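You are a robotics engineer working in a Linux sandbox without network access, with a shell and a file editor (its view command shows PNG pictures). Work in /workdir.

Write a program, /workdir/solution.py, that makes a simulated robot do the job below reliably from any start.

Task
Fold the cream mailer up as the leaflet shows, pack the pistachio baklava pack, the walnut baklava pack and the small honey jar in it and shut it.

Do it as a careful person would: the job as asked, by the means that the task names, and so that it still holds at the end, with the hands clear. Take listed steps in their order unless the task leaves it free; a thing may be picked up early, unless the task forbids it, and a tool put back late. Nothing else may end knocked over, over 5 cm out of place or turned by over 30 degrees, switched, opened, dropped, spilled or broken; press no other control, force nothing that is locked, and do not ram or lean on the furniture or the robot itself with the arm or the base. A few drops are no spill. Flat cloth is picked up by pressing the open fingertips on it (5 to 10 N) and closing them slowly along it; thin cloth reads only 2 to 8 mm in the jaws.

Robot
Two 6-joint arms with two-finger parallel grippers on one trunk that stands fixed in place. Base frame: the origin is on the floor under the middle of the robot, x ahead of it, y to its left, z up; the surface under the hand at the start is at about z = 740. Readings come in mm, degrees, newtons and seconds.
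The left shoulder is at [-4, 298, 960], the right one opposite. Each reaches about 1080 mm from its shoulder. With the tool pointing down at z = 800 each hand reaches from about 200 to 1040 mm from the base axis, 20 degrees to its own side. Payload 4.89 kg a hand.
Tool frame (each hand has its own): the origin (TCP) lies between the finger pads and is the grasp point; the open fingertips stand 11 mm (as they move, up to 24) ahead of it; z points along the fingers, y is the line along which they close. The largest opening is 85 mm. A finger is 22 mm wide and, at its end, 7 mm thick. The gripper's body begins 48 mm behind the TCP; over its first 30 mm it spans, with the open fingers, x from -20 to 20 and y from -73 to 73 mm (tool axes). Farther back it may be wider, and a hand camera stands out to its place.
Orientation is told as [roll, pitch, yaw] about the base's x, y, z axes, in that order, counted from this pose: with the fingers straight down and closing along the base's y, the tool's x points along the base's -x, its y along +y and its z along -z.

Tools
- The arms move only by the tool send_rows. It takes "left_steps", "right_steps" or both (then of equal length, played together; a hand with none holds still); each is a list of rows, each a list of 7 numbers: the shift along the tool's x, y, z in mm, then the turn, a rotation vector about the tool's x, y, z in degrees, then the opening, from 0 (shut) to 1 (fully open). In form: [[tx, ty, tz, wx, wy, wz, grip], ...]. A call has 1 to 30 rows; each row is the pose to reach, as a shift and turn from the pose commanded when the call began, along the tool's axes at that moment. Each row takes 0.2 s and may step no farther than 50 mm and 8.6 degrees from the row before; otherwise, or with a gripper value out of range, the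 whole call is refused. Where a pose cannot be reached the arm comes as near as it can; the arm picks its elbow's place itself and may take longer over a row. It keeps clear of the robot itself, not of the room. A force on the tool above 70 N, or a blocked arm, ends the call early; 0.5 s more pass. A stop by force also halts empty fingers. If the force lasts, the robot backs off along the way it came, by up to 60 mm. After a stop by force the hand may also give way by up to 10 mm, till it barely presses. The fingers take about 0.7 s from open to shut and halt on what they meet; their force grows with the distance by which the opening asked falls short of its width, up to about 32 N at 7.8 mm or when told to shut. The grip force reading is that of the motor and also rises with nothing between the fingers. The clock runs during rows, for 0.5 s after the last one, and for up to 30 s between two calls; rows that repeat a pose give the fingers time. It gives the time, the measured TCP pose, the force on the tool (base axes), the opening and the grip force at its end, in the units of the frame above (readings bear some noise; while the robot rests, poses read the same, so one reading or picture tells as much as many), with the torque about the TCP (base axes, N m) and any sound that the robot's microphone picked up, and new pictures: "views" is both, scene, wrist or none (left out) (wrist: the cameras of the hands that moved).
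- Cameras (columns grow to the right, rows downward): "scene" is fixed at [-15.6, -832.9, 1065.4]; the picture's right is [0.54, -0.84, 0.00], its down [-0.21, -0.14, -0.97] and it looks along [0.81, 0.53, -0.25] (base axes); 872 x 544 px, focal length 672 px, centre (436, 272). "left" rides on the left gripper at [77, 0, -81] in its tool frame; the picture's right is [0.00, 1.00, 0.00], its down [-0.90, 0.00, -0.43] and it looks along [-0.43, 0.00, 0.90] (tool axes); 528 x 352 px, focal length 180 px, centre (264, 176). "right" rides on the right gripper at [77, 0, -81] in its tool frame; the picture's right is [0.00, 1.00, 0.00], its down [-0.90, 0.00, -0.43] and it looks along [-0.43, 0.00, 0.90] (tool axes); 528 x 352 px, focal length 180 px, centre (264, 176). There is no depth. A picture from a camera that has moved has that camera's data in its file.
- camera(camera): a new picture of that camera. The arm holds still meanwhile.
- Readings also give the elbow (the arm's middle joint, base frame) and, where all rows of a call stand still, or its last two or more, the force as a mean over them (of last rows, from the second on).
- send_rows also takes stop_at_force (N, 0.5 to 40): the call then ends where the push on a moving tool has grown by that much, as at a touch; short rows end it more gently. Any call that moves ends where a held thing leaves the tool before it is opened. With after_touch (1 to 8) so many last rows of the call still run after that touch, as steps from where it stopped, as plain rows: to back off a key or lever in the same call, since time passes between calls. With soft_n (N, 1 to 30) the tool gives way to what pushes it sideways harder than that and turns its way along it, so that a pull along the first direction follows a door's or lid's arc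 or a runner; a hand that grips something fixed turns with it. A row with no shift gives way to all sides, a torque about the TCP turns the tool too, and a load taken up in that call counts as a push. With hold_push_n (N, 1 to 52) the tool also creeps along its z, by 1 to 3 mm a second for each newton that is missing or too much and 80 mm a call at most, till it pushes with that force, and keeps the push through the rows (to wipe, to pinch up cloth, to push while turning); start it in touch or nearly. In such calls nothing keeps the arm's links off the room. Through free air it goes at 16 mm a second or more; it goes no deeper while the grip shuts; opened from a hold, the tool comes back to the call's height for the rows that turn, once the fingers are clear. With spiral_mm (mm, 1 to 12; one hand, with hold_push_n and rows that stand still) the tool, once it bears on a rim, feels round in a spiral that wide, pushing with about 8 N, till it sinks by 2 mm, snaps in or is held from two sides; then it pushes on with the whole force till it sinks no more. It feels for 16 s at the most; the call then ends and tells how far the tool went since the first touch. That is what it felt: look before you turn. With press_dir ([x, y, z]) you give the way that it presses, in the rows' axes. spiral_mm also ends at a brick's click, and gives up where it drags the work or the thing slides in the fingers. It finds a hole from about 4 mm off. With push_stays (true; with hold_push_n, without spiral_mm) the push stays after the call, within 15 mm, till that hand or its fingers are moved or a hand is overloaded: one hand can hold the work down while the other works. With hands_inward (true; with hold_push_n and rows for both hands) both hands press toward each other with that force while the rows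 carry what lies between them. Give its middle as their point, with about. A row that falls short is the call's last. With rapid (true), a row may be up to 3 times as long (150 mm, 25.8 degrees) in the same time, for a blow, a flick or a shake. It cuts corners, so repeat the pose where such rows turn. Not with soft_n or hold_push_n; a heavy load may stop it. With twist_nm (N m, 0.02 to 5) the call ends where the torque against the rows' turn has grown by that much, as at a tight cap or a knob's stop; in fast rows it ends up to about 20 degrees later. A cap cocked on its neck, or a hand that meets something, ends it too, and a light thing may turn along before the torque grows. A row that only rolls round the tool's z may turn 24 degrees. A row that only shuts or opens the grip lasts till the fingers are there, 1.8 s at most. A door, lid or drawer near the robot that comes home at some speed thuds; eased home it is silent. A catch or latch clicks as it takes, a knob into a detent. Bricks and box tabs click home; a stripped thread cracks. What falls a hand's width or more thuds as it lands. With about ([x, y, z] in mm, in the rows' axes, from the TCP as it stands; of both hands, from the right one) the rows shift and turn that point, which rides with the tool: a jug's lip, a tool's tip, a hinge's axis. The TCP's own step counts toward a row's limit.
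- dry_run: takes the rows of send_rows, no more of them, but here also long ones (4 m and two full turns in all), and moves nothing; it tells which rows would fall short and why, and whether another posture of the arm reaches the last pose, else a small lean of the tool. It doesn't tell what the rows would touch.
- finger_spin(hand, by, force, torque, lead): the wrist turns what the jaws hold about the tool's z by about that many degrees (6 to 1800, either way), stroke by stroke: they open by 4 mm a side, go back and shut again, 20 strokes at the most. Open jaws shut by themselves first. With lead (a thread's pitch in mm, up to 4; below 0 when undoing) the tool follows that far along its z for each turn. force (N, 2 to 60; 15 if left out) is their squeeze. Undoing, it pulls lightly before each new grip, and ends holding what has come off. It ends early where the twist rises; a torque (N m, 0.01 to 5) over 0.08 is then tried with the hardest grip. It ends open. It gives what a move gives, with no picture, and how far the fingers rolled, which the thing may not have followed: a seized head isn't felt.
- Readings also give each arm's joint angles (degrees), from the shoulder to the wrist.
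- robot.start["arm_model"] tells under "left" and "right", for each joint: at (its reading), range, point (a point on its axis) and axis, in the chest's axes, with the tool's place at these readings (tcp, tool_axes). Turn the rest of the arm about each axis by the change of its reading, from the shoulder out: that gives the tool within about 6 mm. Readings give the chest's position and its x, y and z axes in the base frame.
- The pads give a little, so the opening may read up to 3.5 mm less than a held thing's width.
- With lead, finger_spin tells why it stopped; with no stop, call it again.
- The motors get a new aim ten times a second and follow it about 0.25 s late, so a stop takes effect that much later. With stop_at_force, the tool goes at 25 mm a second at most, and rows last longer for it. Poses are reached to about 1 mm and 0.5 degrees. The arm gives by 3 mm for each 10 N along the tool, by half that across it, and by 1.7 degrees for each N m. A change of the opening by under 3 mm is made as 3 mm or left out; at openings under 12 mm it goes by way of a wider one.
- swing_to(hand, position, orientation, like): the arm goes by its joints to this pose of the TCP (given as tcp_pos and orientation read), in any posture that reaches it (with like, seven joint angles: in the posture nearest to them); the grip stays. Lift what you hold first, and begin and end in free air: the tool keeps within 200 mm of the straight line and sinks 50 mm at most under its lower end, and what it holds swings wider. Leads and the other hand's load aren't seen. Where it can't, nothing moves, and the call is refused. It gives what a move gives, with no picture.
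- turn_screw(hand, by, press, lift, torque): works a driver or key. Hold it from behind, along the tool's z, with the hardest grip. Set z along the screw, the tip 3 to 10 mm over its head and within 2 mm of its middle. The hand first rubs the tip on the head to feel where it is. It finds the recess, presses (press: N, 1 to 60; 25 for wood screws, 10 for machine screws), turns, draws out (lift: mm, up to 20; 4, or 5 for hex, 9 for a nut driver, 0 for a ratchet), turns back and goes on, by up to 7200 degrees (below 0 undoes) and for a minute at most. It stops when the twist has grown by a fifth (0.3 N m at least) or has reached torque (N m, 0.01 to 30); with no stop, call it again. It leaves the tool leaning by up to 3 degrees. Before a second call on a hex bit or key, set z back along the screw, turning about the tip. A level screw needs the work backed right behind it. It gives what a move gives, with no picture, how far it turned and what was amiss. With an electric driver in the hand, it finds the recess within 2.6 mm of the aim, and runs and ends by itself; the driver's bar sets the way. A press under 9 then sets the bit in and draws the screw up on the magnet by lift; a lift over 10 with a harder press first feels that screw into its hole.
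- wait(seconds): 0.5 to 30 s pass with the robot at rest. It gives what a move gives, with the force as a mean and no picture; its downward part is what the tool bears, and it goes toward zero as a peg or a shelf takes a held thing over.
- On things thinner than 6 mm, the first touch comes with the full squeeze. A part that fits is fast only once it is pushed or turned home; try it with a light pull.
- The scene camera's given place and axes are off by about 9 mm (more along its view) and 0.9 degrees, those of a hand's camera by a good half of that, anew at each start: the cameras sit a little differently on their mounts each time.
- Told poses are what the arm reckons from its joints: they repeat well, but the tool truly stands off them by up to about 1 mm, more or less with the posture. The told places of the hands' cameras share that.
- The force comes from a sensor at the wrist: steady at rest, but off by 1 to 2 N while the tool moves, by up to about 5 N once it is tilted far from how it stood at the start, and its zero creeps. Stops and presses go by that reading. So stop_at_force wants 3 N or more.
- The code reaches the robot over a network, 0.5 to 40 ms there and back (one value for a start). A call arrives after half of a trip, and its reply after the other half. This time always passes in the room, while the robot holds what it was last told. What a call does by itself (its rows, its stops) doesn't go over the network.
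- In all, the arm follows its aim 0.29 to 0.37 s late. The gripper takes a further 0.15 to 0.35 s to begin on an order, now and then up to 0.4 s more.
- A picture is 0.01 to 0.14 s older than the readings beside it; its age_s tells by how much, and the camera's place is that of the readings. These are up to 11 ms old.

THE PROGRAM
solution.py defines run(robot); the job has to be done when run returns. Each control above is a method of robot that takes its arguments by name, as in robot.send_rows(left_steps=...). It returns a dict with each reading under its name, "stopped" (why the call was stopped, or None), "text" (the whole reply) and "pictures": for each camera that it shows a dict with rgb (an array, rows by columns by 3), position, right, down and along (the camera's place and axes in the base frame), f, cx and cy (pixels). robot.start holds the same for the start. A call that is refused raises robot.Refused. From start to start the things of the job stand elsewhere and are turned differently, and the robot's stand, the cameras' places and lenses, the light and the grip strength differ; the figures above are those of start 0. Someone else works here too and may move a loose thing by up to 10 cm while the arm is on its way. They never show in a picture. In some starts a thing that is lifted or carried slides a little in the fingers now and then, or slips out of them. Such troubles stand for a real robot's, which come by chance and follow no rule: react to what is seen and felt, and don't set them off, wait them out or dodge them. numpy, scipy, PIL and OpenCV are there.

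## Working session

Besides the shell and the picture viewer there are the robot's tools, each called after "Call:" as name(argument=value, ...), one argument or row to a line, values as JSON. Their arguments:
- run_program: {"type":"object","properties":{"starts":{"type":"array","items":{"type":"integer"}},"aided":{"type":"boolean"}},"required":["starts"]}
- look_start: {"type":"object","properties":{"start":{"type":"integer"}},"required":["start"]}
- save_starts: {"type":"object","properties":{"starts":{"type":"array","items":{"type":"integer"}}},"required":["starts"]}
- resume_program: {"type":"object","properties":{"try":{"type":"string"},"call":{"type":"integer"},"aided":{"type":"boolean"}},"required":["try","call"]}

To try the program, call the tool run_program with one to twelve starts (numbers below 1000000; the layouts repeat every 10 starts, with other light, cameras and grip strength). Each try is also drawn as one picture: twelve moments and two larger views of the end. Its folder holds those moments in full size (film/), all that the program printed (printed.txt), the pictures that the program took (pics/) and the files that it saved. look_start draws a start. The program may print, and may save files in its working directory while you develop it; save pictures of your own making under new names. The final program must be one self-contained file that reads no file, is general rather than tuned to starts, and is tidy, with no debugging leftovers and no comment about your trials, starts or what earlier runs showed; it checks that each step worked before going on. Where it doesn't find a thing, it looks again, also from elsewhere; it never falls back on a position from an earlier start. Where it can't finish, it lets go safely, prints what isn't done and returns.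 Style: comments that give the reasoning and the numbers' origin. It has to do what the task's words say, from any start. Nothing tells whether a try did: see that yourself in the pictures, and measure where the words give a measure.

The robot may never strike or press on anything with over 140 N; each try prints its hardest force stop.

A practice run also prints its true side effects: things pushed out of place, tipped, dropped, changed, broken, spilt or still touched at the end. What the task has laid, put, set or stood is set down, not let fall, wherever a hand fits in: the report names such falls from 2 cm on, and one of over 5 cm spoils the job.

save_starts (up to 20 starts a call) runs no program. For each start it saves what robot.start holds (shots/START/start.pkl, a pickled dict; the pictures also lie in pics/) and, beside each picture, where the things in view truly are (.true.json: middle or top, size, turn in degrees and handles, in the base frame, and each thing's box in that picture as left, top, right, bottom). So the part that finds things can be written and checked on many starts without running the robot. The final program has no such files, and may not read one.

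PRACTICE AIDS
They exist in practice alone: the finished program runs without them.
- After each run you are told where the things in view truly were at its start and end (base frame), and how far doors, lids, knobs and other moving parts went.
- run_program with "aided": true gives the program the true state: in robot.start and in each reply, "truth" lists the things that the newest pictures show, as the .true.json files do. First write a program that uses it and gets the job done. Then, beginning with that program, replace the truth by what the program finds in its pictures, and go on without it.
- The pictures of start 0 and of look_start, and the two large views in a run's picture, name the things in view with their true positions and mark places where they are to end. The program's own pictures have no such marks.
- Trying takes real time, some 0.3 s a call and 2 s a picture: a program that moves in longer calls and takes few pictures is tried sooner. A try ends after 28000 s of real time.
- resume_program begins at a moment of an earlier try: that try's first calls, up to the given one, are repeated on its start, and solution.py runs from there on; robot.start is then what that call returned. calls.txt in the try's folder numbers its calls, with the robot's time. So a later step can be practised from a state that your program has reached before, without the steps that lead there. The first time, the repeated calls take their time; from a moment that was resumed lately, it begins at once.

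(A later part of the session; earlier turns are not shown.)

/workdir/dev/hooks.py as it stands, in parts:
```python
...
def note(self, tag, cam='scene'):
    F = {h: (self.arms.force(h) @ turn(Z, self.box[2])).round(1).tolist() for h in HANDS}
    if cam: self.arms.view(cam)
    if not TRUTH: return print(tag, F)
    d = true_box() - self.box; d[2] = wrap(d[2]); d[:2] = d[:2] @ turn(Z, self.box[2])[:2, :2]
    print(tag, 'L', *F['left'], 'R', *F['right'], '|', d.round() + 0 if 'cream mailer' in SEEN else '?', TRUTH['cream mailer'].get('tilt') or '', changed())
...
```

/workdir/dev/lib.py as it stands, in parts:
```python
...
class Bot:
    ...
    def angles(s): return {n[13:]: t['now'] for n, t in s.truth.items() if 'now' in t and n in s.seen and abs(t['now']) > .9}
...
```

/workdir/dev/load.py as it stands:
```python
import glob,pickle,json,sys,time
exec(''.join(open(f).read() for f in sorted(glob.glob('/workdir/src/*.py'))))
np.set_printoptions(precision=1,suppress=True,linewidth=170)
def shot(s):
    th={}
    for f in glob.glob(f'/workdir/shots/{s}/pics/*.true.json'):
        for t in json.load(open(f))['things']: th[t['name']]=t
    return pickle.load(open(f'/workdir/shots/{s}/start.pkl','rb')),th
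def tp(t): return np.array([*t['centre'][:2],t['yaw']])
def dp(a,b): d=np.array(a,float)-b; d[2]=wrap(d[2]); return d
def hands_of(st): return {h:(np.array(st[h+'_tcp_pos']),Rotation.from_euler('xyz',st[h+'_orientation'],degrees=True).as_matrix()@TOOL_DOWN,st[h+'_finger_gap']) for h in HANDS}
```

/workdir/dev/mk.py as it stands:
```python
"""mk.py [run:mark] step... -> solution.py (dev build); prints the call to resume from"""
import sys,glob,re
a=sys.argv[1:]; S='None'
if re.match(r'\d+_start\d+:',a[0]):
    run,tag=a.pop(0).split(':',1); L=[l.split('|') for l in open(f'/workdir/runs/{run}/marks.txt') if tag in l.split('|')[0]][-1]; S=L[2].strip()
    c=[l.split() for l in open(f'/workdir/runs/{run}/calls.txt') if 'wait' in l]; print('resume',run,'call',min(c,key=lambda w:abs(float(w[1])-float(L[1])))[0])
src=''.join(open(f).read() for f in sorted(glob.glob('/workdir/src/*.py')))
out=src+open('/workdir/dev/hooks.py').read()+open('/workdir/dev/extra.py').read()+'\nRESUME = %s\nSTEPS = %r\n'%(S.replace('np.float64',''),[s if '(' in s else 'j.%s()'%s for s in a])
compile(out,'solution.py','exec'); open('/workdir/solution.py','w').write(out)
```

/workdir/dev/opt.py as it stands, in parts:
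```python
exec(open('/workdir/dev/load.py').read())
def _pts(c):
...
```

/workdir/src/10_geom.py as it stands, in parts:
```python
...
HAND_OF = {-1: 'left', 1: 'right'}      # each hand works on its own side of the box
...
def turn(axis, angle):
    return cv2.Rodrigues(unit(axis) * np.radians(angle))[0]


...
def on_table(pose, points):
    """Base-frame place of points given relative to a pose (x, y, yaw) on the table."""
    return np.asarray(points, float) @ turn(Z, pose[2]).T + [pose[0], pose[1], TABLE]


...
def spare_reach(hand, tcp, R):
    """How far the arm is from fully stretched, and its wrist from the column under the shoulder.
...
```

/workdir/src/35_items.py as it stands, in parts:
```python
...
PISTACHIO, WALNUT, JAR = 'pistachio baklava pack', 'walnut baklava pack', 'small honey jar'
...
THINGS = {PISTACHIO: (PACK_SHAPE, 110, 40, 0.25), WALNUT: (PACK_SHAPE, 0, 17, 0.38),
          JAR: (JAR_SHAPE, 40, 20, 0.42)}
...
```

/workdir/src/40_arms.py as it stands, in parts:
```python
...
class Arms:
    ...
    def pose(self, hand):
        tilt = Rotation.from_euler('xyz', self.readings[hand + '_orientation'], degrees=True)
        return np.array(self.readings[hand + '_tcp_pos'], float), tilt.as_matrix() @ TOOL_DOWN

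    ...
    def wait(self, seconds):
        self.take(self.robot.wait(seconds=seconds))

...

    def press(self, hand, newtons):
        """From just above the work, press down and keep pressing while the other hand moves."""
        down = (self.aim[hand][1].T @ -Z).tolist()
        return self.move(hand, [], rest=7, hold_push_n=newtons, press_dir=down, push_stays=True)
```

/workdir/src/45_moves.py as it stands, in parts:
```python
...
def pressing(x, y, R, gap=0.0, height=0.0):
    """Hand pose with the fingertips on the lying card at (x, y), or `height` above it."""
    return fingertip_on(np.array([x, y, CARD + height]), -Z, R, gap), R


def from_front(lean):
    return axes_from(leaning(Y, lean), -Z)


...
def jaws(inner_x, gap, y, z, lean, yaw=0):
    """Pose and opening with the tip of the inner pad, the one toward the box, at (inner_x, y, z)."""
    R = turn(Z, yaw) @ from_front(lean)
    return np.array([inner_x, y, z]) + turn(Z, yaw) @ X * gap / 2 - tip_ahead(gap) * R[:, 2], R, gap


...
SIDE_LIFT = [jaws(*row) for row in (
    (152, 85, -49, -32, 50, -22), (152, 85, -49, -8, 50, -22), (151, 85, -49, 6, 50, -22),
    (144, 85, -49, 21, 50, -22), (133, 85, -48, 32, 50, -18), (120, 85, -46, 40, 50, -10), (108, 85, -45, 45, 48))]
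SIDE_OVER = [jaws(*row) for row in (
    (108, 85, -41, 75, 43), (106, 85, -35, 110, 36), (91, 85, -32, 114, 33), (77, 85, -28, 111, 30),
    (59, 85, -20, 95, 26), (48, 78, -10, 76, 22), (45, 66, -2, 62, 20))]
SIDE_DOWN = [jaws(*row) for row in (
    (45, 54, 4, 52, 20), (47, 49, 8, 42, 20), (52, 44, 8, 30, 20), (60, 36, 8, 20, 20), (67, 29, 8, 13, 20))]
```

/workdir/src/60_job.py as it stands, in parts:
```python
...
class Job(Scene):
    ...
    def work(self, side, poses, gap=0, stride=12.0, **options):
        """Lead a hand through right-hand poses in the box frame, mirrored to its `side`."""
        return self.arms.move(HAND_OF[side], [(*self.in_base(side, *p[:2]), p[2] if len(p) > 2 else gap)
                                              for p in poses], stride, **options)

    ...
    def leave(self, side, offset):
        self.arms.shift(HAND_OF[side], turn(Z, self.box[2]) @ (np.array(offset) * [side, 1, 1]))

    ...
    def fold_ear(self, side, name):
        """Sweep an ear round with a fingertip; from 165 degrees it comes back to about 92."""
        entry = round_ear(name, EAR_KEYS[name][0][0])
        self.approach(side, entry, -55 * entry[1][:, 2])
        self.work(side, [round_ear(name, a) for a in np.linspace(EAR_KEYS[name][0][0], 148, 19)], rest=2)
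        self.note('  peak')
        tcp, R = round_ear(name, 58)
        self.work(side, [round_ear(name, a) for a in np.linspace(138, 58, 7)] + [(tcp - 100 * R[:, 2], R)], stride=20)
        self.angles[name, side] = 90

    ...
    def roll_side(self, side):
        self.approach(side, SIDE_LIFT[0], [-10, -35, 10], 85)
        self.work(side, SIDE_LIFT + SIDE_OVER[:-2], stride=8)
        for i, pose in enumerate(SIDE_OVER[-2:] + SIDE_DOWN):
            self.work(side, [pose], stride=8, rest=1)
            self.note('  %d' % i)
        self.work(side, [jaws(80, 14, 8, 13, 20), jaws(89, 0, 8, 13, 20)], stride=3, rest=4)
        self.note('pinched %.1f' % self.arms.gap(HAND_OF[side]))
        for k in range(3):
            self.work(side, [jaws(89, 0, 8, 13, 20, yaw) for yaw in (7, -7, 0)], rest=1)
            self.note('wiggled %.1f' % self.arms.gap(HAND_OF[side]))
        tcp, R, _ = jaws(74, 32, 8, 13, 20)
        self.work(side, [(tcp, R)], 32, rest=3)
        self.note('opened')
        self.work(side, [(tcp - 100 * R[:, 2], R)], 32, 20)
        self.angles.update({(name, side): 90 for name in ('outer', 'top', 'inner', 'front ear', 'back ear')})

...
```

```bash
cd /workdir
python3 - <<'EOF'
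p='src/60_job.py'; s=open(p).read()
a=s.index("        self.work(side, SIDE_LIFT + SIDE_OVER[:-2]"); b=s.index("        self.angles.update({(name, side): 90")
s=s[:a]+'''        self.work(side, SIDE_LIFT + SIDE_OVER + SIDE_DOWN, stride=8)
        self.work(side, SIDE_PINCH, stride=3, rest=4)
        self.note('pinched %.1f' % self.arms.gap(HAND_OF[side]))
        tcp, R, gap = jaws(75, 30, 8, 13, 20)
        self.work(side, [(tcp, R)], gap, rest=2)
        self.work(side, [(tcp - 85 * R[:, 2], R, gap), (STRIP_PRESS[0] + 10 * Z, STRIP_PRESS[1]), STRIP_PRESS], stride=20)
        print(self.arms.press(HAND_OF[side], 24, 11).get('heard'))
        self.note('pressed')
        self.leave(side, [0, 0, 40])
'''+s[b:]
s=s.replace("""148, 19)], rest=2)
        self.note('  peak')""","""148, 19)])
        self.arms.wait(6)""")
open(p,'w').write(s)
p='src/45_moves.py'; s=open(p).read()
s+='''SIDE_PINCH = [jaws(80, 14, 8, 13, 20), jaws(89, 0, 8, 13, 20)]
STRIP_PRESS = pressing(86, 0, from_front(20), 0, 64)
'''
open(p,'w').write(s)
p='src/40_arms.py'; s=open(p).read()
s=s.replace("def press(self, hand, newtons):","def press(self, hand, newtons, rows=7):").replace("rest=7, hold_push_n","rest=rows, hold_push_n")
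open(p,'w').write(s)
EOF
cat > dev/t11.py <<'EOF'
exec(open('/workdir/dev/load.py').read())
rng=np.random.default_rng(0)
def best(pose,hand):
    out=[]
    for flip in (0,180):
        for t in range(0,41,5):
            R=turn(Z,pose[2]-90+flip)@from_front(t); tcp=on_table(pose,[0,0,12])-20*R[:,2]
            out.append((round(min(spare_reach(hand,tcp,R),spare_reach(hand,tcp+90*Z,R))),t))
    ok=[o for o in out if o[0]>8]
    return min(ok,key=lambda o:o[1])[::-1] if ok else ('x',max(out)[0])
for s in range(10):
    st,th=shot(s); line=''
    for n in THINGS:
        if n not in th: line+=' | ?'; continue
        p=tp(th[n]); line+=' | %s'%p.round()
        if n!=JAR:
            line+=' L%s R%s'%(best(p,'left'),best(p,'right'))
            bad=0
            for k in range(40):
                a=rng.uniform(0,6.28); q=p+[100*np.cos(a),100*np.sin(a),rng.uniform(-30,30)]; bad+=best(q,'left')[0]=='x' and best(q,'right')[0]=='x'
            line+=' bad %d'%(bad*2.5)
    print(s,line.replace("'",''), [ (k,np.round(v['centre']).tolist(),v.get('size')) for k,v in th.items() if 'mailer' not in k and k not in THINGS][:0])
print({k:(v.get('centre'),v.get('size')) for k,v in th.items() if 'mailer' not in k})
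EOF
python3 dev/t11.py; python3 dev/mk.py 029_start8:release "j.roll_side(1); j.see_box(1); j.release(-1)" "j.hold(1, FLOOR_HOLD, 32); j.see_box(-1); j.roll_side(-1); j.release(1); j.see_box(-1)"
```

```text
0  | [ 865. -105.  -60.] L(15, 13) R(0, 46) bad 10 | [1039. -184.  -22.] L(x, -88) R(35, 20) bad 55 | [ 434. -520.  113.] []
1  | [ 940. -162.  164.] L(x, 2) R(5, 14) bad 5 | [ 988. -287. -177.] L(x, -140) R(10, 21) bad 0 | [ 407. -549.    0.] []
2  | [ 742.  548. -100.] L(0, 216) R(x, -131) bad 0 | [858. 596. 177.] L(0, 93) R(x, -292) bad 0 | [963. -67. 180.] []
3  | [987. -53.   8.] L(x, -5) R(25, 21) bad 22 | [1085. -209.  170.] L(x, -150) R(x, 7) bad 55 | [ 465. -541. -106.] []
4  | [ 946. -121.   64.] L(x, -119) R(10, 9) bad 12 | [1064. -195.    4.] L(x, -142) R(30, 9) bad 45 | [ 574. -590.   45.] []
5  | [904. -58.  48.] L(x, -28) R(5, 15) bad 0 | [ 941. -171.  137.] L(x, 5) R(10, 20) bad 17 | [ 526. -590. -117.] []
6  | [862. 684. 170.] L(0, 66) R(x, -386) bad 0 | [806. 579. 102.] L(0, 147) R(x, -229) bad 0 | [786. -65.  94.] []
7  | [735. 582. -75.] L(0, 215) R(x, -191) bad 0 | [901. 619. -10.] L(0, 47) R(x, -351) bad 0 | [741. -57. -45.] []
8  | [934. -87. -95.] L(x, -31) R(20, 15) bad 27 | [ 978. -278.  -11.] L(x, -105) R(10, 27) bad 5 | [ 618. -639. -164.] []
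9  | [931. 489.   4.] L(0, 37) R(x, -235) bad 0 | [735. 563. 151.] L(0, 219) R(x, -270) bad 0 | [ 735.   10. -177.] []
{'pistachio baklava pack': ([931.0, 489.0, 754.0], [88.0, 44.0, 28.0]), 'walnut baklava pack': ([735.0, 563.0, 754.0], [88.0, 44.0, 28.0]), 'small honey jar': ([735.0, 10.0, 756.0], [42.0, 42.0, 33.0])}
resume 029_start8 call 137<string>:26: RuntimeWarning: invalid value encountered in divide
```

```bash
cd /workdir && ls && wc -l src/*.py dev/*.py
```

```text
dev
geo0.py
pics
runs
shots
solution.py
src
start0
view
   156 src/10_geom.py
    75 src/20_card.py
    24 src/25_push.py
   193 src/30_vision.py
    87 src/35_items.py
   122 src/40_arms.py
    92 src/45_moves.py
   184 src/50_scene.py
   196 src/60_job.py
    72 dev/cal1.py
    24 dev/e1.py
    23 dev/e2.py
    21 dev/e3.py
    37 dev/e4.py
    22 dev/e5.py
    17 dev/e6.py
    20 dev/e7.py
    52 dev/extra.py
    48 dev/hooks.py
   108 dev/lib.py
    11 dev/load.py
     9 dev/mk.py
    11 dev/o1.py
    12 dev/o2.py
    12 dev/o3.py
    11 dev/o4.py
    15 dev/o5.py
    18 dev/o6.py
     5 dev/o7.py
   100 dev/opt.py
    12 dev/rect.py
    15 dev/rect2.py
     9 dev/sheet.py
    18 dev/sil.py
    12 dev/t1.py
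    12 dev/t10.py
    23 dev/t11.py
    16 dev/t2.py
    18 dev/t3.py
    27 dev/t4.py
    10 dev/t5.py
     5 dev/t6.py
    23 dev/t7.py
     8 dev/t8.py
    13 dev/t9.py
    26 dev/tab.py
  2024 total
```

```bash
cd /workdir && cat src/10_geom.py src/20_card.py src/25_push.py
```

```text
import cv2
import numpy as np
from scipy.optimize import least_squares
from scipy.spatial import cKDTree
from scipy.spatial.transform import Rotation

# ---------------------------------------------------------------- geometry (mm, degrees)

X, Y, Z = np.eye(3)
TABLE = 740.0
HANDS = ('left', 'right')
OTHER = {'left': 'right', 'right': 'left'}
HAND_OF = {-1: 'left', 1: 'right'}      # each hand works on its own side of the box
TOOL_DOWN = np.diag([-1.0, 1.0, -1.0])  # tool axes at orientation [0, 0, 0]


class Trouble(Exception):
    """A step cannot be finished."""


def norm(v):
    return float(np.linalg.norm(v))


def unit(v):
    return np.asarray(v, float) / norm(v)


def wrap(angle, period=360):
    return (angle + period / 2) % period - period / 2


def turn(axis, angle):
    return cv2.Rodrigues(unit(axis) * np.radians(angle))[0]


def turn_vector(R):
    return Rotation.from_matrix(R).as_rotvec(degrees=True)


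def axes_from(along, camera):
    """Tool axes with the fingers pointing `along` and the camera's side toward `camera`."""
    z = unit(along)
    x = unit(np.asarray(camera, float) - z * (z @ camera))
    return np.column_stack([x, np.cross(z, x), z])


def leaning(direction, angle):
    """Finger direction that is `angle` off straight down, toward a level direction."""
    a = np.radians(angle)
    return unit([direction[0], direction[1], 0]) * np.sin(a) - Z * np.cos(a)


def on_table(pose, points):
    """Base-frame place of points given relative to a pose (x, y, yaw) on the table."""
    return np.asarray(points, float) @ turn(Z, pose[2]).T + [pose[0], pose[1], TABLE]


def relative(pose, points):
    return (np.asarray(points, float) - [pose[0], pose[1], TABLE]) @ turn(Z, pose[2])


def along_outline(corners, spacing):
    """Points along a closed counter-clockwise outline, and their outward normals."""
    points, normals = [], []
    for a, b in zip(corners, np.roll(corners, -1, axis=0)):
        n = max(1, round(norm(b - a) / spacing))
        d = unit(b - a)
        points += [a + (b - a) * (i + 0.5) / n for i in range(n)]
        normals += [(d[1], -d[0])] * n
    return np.array(points), np.array(normals)


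def depth_in(corners, points):
    """How far plane points lie inside a convex counter-clockwise outline (below 0: outside)."""
    sides = np.roll(corners, -1, axis=0) - corners
    inward = sides[:, ::-1] * [-1, 1] / np.linalg.norm(sides, axis=1, keepdims=True)
    return (points[..., :2] @ inward.T - (corners * inward).sum(1)).min(-1)


# ---------------------------------------------------------------- the arms
# Lengths from the arm model: upper arm 425, forearm 392, then offsets of 134 and 100,
# and 242 from the last wrist joint to the TCP.

SHOULDER = {'left': np.array([60.0, 420, 960]), 'right': np.array([60.0, -420, 960])}
WRIST_SIDE = {'left': -134.0, 'right': 134.0}
FULL_STRETCH = 425.0 + 392.0


def wrist_link(hand, tcp, along):
    """Direction of the 100 mm wrist link, and the forearm's end as seen from the shoulder."""
    wrist = tcp - 242 * along - SHOULDER[hand]
    side = WRIST_SIDE[hand]
    swing = np.arctan2(wrist[1], wrist[0]) - np.arcsin(side / max(140, norm(wrist[:2])))
    across = np.array([-np.sin(swing), np.cos(swing), 0])
    link = unit(np.cross(along, across))
    return link, wrist - side * across - 100 * link


def stretch(hand, tcp, R):
    return norm(wrist_link(hand, tcp, R[:, 2])[1])


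def spare_reach(hand, tcp, R):
    """How far the arm is from fully stretched, and its wrist from the column under the shoulder.

    dry_run shows the wrist to meet that column within 175 mm, and a little sooner lower down.
    """
    x, y, z = end = wrist_link(hand, tcp, R[:, 2])[1]
    return min(FULL_STRETCH - 3 - norm(end), norm([x, y, max(z, 0)]) - 175 + 0.1 * min(z, 0))


def spin_of(hand, tcp, R):
    """Angle of the last joint: 0 with the camera toward the arm, stops at 175 either way."""
    back = -wrist_link(hand, tcp, R[:, 2])[0]
    return np.degrees(np.arctan2(np.cross(back, R[:, 0]) @ R[:, 2], back @ R[:, 0]))


def with_spin(hand, tcp, along, spin):
    return axes_from(along, turn(along, spin) @ -wrist_link(hand, tcp, along)[0])


def tip_ahead(gap):
    """Fingertips ahead of the TCP: 11 when open, 24 when shut, on links 57.5 long."""
    return np.sqrt(57.5 ** 2 - (gap / 2 - 5.5) ** 2) - 33.1


CAMERA_MOUNT = np.array([77.0, 0, -81])
BOX_CORNERS = np.array([(x, y, z) for x in (-1, 1) for y in (-1, 1) for z in (-1, 1)], float)


def gripper_parts(gap):
    """The hand as boxes (middle, axes, half sizes) in the tool frame, from its silhouette."""
    def block(x0, x1, half_y, z0, z1):
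        return (np.array([x0 + x1, 0, z0 + z1]) / 2, np.eye(3),
                np.array([(x1 - x0) / 2, half_y, (z1 - z0) / 2]))

    def bar(a, b, half_x, half_y):
        a, b = np.r_[0, a], np.r_[0, b]
        return (a + b) / 2, axes_from(b - a, X), np.array([half_x, half_y, norm(b - a) / 2])

    parts = []
    y, tip = gap / 2, tip_ahead(gap)
    knuckle_y, knuckle_z = 57 + 5.5 * np.sqrt(gap / 85), -65 - 24.5 * gap / 85
    for s in (1, -1):
        parts += [bar((s * (y + 4), tip), (s * (y + 4), tip - 38), 11, 4),              # pad
                  bar((s * (y + 10), tip - 6), (s * (y + 10), tip - 45), 9, 3.5),        # its back
                  bar((s * (y + 3), tip - 43), (s * (y + 30), tip - 53), 13, 6.5),       # links
                  bar((s * (y + 25.5), tip - 51), (s * (knuckle_y + 2), knuckle_z - 4), 13, 6),
                  bar((s * (y + 7.5), tip - 41), (s * 13, -80), 18.5, 6),
                  bar((s * (knuckle_y + 4), knuckle_z), (s * 30, -84), 13, 8)]
    tilted = turn(Y, -25)
    return parts + [block(-14, 14, 25, -65, -48), block(-15, 15, 42, -100, -62),        # palm
                    block(-36, 36, 36, -250, -100), block(-53, -29, 15, -121, -79),     # wrist, plug
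                    (np.array([52.0, 0, -112]), tilted, np.array([22.0, 8, 6])),        # camera's arm
                    (np.array([80.0, 0, -96]), tilted, np.array([14.0, 15, 14]))]       # camera


# ---------------------------------------------------------------- the mailer
# Box frame: origin on the table under the middle of the floor, x to the right, y toward the
# lid. Panels are given as they lie in the flat blank, measured in pictures from above.

CARD = 3.0
WALL_Y, LID_Y, TUCK_Y = 56.5, 117.5, 226.8      # creases across the blank
EAR_X, WING_X = 89.7, 81.2                      # creases along it
OUTER_X, TOP_X, INNER_X = 93.3, 154.2, 161.1


def convex(points):
    return cv2.convexHull(np.array(points, np.float32))[:, 0].astype(float)


def build_panels():
    """name: (parent, point on the crease, crease axis, outline); parents come first."""
    def both(half):
        return [(s * x, y) for x, y in half for s in (1, -1)]

    def panel(parent, crease, away, outline):
        return parent, np.array([*crease, CARD / 2]), np.cross(away, Z), convex(outline)

    panels = {
        'floor': panel(None, (0, 0), X, both([(OUTER_X, -WALL_Y), (OUTER_X, WALL_Y)])),
        'front': panel('floor', (0, -WALL_Y), -Y, both([(EAR_X, -WALL_Y), (EAR_X, -LID_Y)])),
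        'back': panel('floor', (0, WALL_Y), Y, both([(EAR_X, WALL_Y), (EAR_X, LID_Y)])),
        'lid': panel('back', (0, LID_Y), Y, both([(WING_X, LID_Y), (WING_X, TUCK_Y)])),
        'tuck': panel('lid', (0, TUCK_Y), Y, both([(77.5, TUCK_Y), (77.3, 264), (72, 277), (59, 282)])),
    }
    ear = [(EAR_X, 60), (142, 60), (142, 100), (117, 114), (EAR_X, 115.5)]
    wing = [(WING_X, 119.5), (101, 126.5), (113, 137), (124.5, 151), (133.8, 168),
            (133.8, 202.5), (WING_X, 221)]
    for s in (1, -1):
        def side(parent, x, outline):
            return panel(parent, (s * x, 0), s * X, [(s * a, b) for a, b in outline])

        def strip(x0, half0, x1, half1):
            return [(x0, -half0), (x0, half0), (x1, -half1), (x1, half1)]

        panels['front ear', s] = side('front', EAR_X, [(x, -y) for x, y in ear])
        panels['back ear', s] = side('back', EAR_X, ear)
        panels['wing', s] = side('lid', WING_X, wing)
        panels['outer', s] = side('floor', OUTER_X, strip(OUTER_X, 58, TOP_X, 58))
        panels['top', s] = side(('outer', s), TOP_X, strip(TOP_X, 54, INNER_X, 54))
        panels['inner', s] = side(('top', s), INNER_X, strip(INNER_X, 53.8, 220, 51))
    return panels


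PANELS = build_panels()


def placed(angles):
    """For each panel the turn and shift that carry it from the flat blank to its folded place."""
    frames = {None: (np.eye(3), np.zeros(3))}
    for name, (parent, crease, axis, _) in PANELS.items():
        R, t = frames[parent]
        fold = turn(axis, angles.get(name, 0.0))
        frames[name] = R @ fold, t + R @ (crease - fold @ crease)
    return frames


def flat_outline(spacing):
    """Points and outward normals on the rim of the flat blank, away from cuts between panels."""
    rim = [along_outline(p[3], spacing) for p in PANELS.values()]
    points, normals = (np.vstack(part) for part in zip(*rim))
    free = np.all([depth_in(p[3], points + 6 * normals) < -1 for p in PANELS.values()], axis=0)
    free &= np.hypot(points[:, 0], points[:, 1] + LID_Y) > 14      # the thumb notch
    free &= (abs(points[:, 0]) < 219) | (abs(abs(points[:, 1]) - 30) > 13)      # the tabs
    n = free.sum()
    return np.c_[points[free], np.full(n, CARD)], np.c_[normals[free], np.zeros(n)]


RIM, RIM_NORMALS = flat_outline(5)


def fingertip_on(point, push, R, gap=0.0):
    """TCP at which the leading corner of the fingertips touches `point`, pushing along `push`."""
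    # An edge or face that lies within 6 degrees of the card bears along its whole width.
    lead = np.clip(R.T @ push / 0.1, -1, 1)
    return point - R @ [11 * lead[0], (gap / 2 + 7.5) * lead[1], tip_ahead(gap)]


def between(keys, at):
    """Row of a table of keys (first column ascending) at `at`; the last six columns are the
    finger and camera directions, which come back as tool axes."""
    keys = np.array(keys, float)
    i = min(max(np.searchsorted(keys[:, 0], at) - 1, 0), len(keys) - 2)
    share = np.clip((at - keys[i, 0]) / (keys[i + 1, 0] - keys[i, 0]), 0, 1)
    a, b = (axes_from(k[-6:-3], k[-3:]) for k in keys[i:i + 2])
    R = a @ cv2.Rodrigues(np.radians(turn_vector(a.T @ b)) * share)[0]
    return (keys[i] + (keys[i + 1] - keys[i]) * share)[1:-6], R


def mirrored(side, tcp, R):
    """A right-hand pose in the box frame, carried over to the given side."""
    flip = np.array([side, 1, 1])
    return tcp * flip, axes_from(R[:, 2] * flip, R[:, 0] * flip)
```

```bash
cd /workdir && cat src/40_arms.py src/45_moves.py
```

```text
# ---------------------------------------------------------------- moving

def blend(hand, start, end, stride, degrees=8.0):
    """Poses from `start` to `end`, `stride` mm and `degrees` apart at most.

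    The finger direction and the last joint are blended, so that joint never meets its stop.
    """
    (p0, R0), (p1, R1) = start, end
    spins = spin_of(hand, p0, R0), spin_of(hand, p1, R1)
    change = turn_vector(R0.T @ R1)
    count = int(max(1, np.ceil(norm(p1 - p0) / stride), np.ceil(norm(change) / degrees)))
    while True:
        poses = []
        for u in np.arange(1, count + 1) / count:
            p = p0 + (p1 - p0) * u
            if norm(change) < 20 and abs(spins[1] - spins[0]) < 90:
                poses.append((p, R0 @ cv2.Rodrigues(np.radians(change) * u)[0]))
            else:
                along = unit(R0[:, 2] + (R1[:, 2] - R0[:, 2]) * u)
                poses.append((p, with_spin(hand, p, along, spins[0] + (spins[1] - spins[0]) * u)))
        turns = [norm(turn_vector(a[1].T @ b[1])) for a, b in zip([start] + poses, poses)]
        if max(turns) <= 8.3 or count > 200:        # a row may turn 8.6 degrees
            return poses
        count += 1 + count // 8


def distance_to_hand(points, tcp, R, gap):
    """Least distance from the points to the hand."""
    local = (points - tcp) @ R
    local = local[np.linalg.norm(local - [0, 0, -100], axis=1) < 230]
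    least = 80.0
    for middle, axes, half in gripper_parts(gap) if len(local) else ():
        beyond = np.maximum(abs((local - middle) @ axes) - half, 0)
        least = min(least, np.sqrt((beyond ** 2).sum(1).min()))
    return least


def hand_points(tcp, R, gap):
    """Points on the hand: the corners of its parts and the thirds of their long edges."""
    spots = np.vstack([BOX_CORNERS, BOX_CORNERS * [1, 1, 1 / 3]])
    return tcp + np.vstack([m + (spots * half) @ axes.T for m, axes, half in gripper_parts(gap)]) @ R.T


class Arms:
    """The robot's controls in terms of base-frame poses (TCP, axes) and openings in mm."""

    def __init__(self, robot):
        self.robot = robot
        self.readings = dict(robot.start)
        self.aim = {hand: self.pose(hand) for hand in HANDS}
        self.opening = {hand: min(self.gap(hand), 85.0) for hand in HANDS}
        self.holds = {hand: False for hand in HANDS}
        self.fix = {camera: np.zeros(6) for camera in (*HANDS, 'scene')}

    def take(self, reply):
        self.readings.update({k: v for k, v in reply.items() if v is not None})
        return reply

    def pose(self, hand):
        tilt = Rotation.from_euler('xyz', self.readings[hand + '_orientation'], degrees=True)
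        return np.array(self.readings[hand + '_tcp_pos'], float), tilt.as_matrix() @ TOOL_DOWN

    def gap(self, hand):
        return float(self.readings[hand + '_finger_gap'])

    def force(self, hand):
        return np.array(self.readings[hand + '_ft_force'], float)

    def view(self, camera, picture=None):
        if picture is None:
            picture = self.take(self.robot.camera(camera=camera))['pictures'][camera]
        hands = {hand: (*self.pose(hand), self.gap(hand)) for hand in HANDS}
        return View(camera, picture, hands, self.fix[camera])

    def move(self, hand, way, stride=20.0, rest=0, **options):
        """Go through poses (TCP, axes[, opening]), `stride` mm a row, then stay for `rest` rows."""
        steps, here, opening = [], self.aim[hand], self.opening[hand]
        for tcp, R, *asked in way:
            part = blend(hand, here, (tcp, R), stride)
            openings = np.linspace(opening, asked[0] if asked else opening, len(part) + 1)[1:]
            steps += [(*pose, g) for pose, g in zip(part, openings)]
            here, opening = (tcp, R), openings[-1]
        steps += [(*here, opening)] * rest
        while steps:
            p0, R0 = self.aim[hand]
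            # A turn vector is only clear below 180 degrees, so a long turn takes two calls.
            count = next((i for i, s in enumerate(steps[:30]) if norm(turn_vector(R0.T @ s[1])) > 160), 30)
            part, steps = steps[:count], steps[count:]
            rows = [np.r_[R0.T @ (p - p0), turn_vector(R0.T @ R), np.clip(g / 85, 0, 1)].tolist()
                    for p, R, g in part]
            reply = self.take(self.robot.send_rows(**{hand + '_steps': rows}, **options))
            self.aim[hand], self.opening[hand] = part[-1][:2], part[-1][2]
            if reply['stopped'] or 'hold_push_n' in options:
                self.aim[hand] = self.pose(hand)
            if reply['stopped']:
                break
        return reply

    def fly(self, hand, way, stride=45.0, rest=1):
        """Move through free air, where the pose reached is the best reckoning of the aim."""
        reply = self.move(hand, way, stride, rest)
        if 'left the tool' in str(reply['stopped']) and not self.holds[hand]:
            reply = self.move(hand, way, stride, rest)      # splayed fingers pass for a hold
        self.aim[hand] = self.pose(hand)
        return reply

    def wait(self, seconds):
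        self.take(self.robot.wait(seconds=seconds))

    def grip(self, hand, opening):
        return self.move(hand, [(*self.aim[hand], opening)])

    def shift(self, hand, by, stride=20.0):
        tcp, R = self.aim[hand]
        return self.fly(hand, [(tcp + by, R)], stride)

    def press(self, hand, newtons, rows=7):
        """From just above the work, press down and keep pressing while the other hand moves."""
        down = (self.aim[hand][1].T @ -Z).tolist()
        return self.move(hand, [], rest=rows, hold_push_n=newtons, press_dir=down, push_stays=True)


# ---------------------------------------------------------------- the folds, as hand poses
# All are given for the right hand in the box frame and mirrored for the left. The finger and
# camera directions come from a search for the widest clearance between the hand's boxes and
# the card, within both arms' reach.
#
# A crease springs back by 0.455 of its bend plus 4 degrees (measured by bending and letting
# go), so a wall has to be bent to about 150 degrees to stay upright.

EDGE_Y = -32.0      # the table's edge under the blank: the front wall and a strip hang over it


def on_panel(angles, name, x, y):
    """A point of a panel's outer face (as placed in the flat blank), and the way into the card."""
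    R, t = placed(angles)[name]
    return R @ [x, y, 0] + t, R[:, 2]


def pushing(keys, name, angle, angles=None):
    """Hand pose that holds a panel at `angle`; keys: (angle, x, y, fingers, camera)."""
    (x, y), R = between(keys, angle)
    return fingertip_on(*on_panel({**(angles or {}), name: angle}, name, x, y), R), R


def pressing(x, y, R, gap=0.0, height=0.0):
    """Hand pose with the fingertips on the lying card at (x, y), or `height` above it."""
    return fingertip_on(np.array([x, y, CARD + height]), -Z, R, gap), R


def from_front(lean):
    return axes_from(leaning(Y, lean), -Z)


# The hand slips under the wing like a spatula and works in toward the back wall itself.
BACK_KEYS = [(42, 77, 128, -0.86, -0.25, -0.45, -0.25, -0.52, 0.82),
             (60, 77, 113, -0.87, -0.29, -0.40, -0.03, -0.73, 0.68),
             (90, 76, 106, -0.81, -0.29, -0.51, 0.05, -0.90, 0.43),
             (120, 55, 106, -0.69, -0.33, -0.65, 0.32, -0.94, 0.14),
             (150, 40, 106, -0.60, -0.31, -0.74, 0.54, -0.83, -0.10)]
FRONT_HAND = from_front(47)
FRONT_KEYS = [(angle, -14, y, *FRONT_HAND[:, 2], *FRONT_HAND[:, 0]) for angle, y in ((30, -107), (90, -101))]
FRONT_HOLD = pressing(46, 16, axes_from((-0.48, 0.16, -0.86), (0.22, -0.93, -0.29)))
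FLOOR_HOLD = pressing(24, 9, axes_from((-0.38, 0.17, -0.91), (0.75, -0.51, -0.41)))
WALL_KEYS = {'back': BACK_KEYS, 'front': [(a, 55, -103, -0.2, 0.25, -0.95, 0, -1, 0) for a in (0, 1)]}

# The fingertips circle an ear's crease: (angle, radius, height, fingers, camera). They stay low,
# as a push high up tips the wall until the ear digs into the floor. The ear leads by 17 degrees.
EAR_KEYS = {'back ear': [(-50, 76, 26, -0.50, 0.53, -0.68, 0.3, -0.6, -0.7),
                         (-25, 58, 21, -0.55, 0.48, -0.68, 0.3, -0.7, -0.7),
                         (30, 49, 18, -0.48, 0.37, -0.79, 0.3, -0.8, -0.6),
                         (90, 42, 14, -0.30, 0.28, -0.91, 0.5, -0.8, -0.4),
                         (148, 42, 15, -0.35, 0.33, -0.88, 0.4, -0.8, -0.4)],
            'front ear': [(-62, 46, 22, -0.12, 0.15, -0.98, 0, -1, 0),
                          (0, 42, 16, -0.15, 0.15, -0.98, 0, -1, 0),
                          (90, 42, 14, -0.28, 0.08, -0.96, 0, -1, 0),
                          (148, 42, 14, -0.36, -0.06, -0.93, 0, -1, 0)]}


def round_ear(name, angle):
    (radius, height), R = between(EAR_KEYS[name], angle)
    tips = ([EAR_X, WALL_Y, height] + turn(Z, -angle) @ X * radius) * [1, 1 if name == 'back ear' else -1, 1]
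    return tips - tip_ahead(0) * R[:, 2], R


def see_saw(edge_y, tilt):
    """Open fingers astride the table's edge: one tips the blank up, the other lays it down again.

    The overbent lid later meets this hand and is bent back a little, which makes room.
    """
    tcp, R = pressing(0, -2, turn(Z, -30) @ from_front(58), 85, 0.5)
    return edge_y * Y + turn(X, tilt) @ tcp, turn(X, tilt) @ R


def jaws(inner_x, gap, y, z, lean, yaw=0):
    """Pose and opening with the tip of the inner pad, the one toward the box, at (inner_x, y, z)."""
    R = turn(Z, yaw) @ from_front(lean)
    return np.array([inner_x, y, z]) + turn(Z, yaw) @ X * gap / 2 - tip_ahead(gap) * R[:, 2], R, gap


# One finger lifts the side from under its overhang and bends the top fold over; the other then
# comes down outside the wall and keeps it upright while the jaws shut on both layers.
SIDE_LIFT = [jaws(*row) for row in (
    (152, 85, -49, -32, 50, -22), (152, 85, -49, -8, 50, -22), (151, 85, -49, 6, 50, -22),
    (144, 85, -49, 21, 50, -22), (133, 85, -48, 32, 50, -18), (120, 85, -46, 40, 50, -10), (108, 85, -45, 45, 48))]
SIDE_OVER = [jaws(*row) for row in (
    (108, 85, -41, 75, 43), (106, 85, -35, 110, 36), (91, 85, -32, 114, 33), (77, 85, -28, 111, 30),
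    (59, 85, -20, 95, 26), (48, 78, -10, 76, 22), (45, 66, -2, 62, 20))]
SIDE_DOWN = [jaws(*row) for row in (
    (45, 54, 4, 52, 20), (47, 49, 8, 42, 20), (52, 44, 8, 30, 20), (60, 36, 8, 20, 20), (67, 29, 8, 13, 20))]
SIDE_PINCH = [jaws(80, 14, 8, 13, 20), jaws(89, 0, 8, 13, 20)]
STRIP_PRESS = pressing(86, 0, from_front(20), 0, 64)
```

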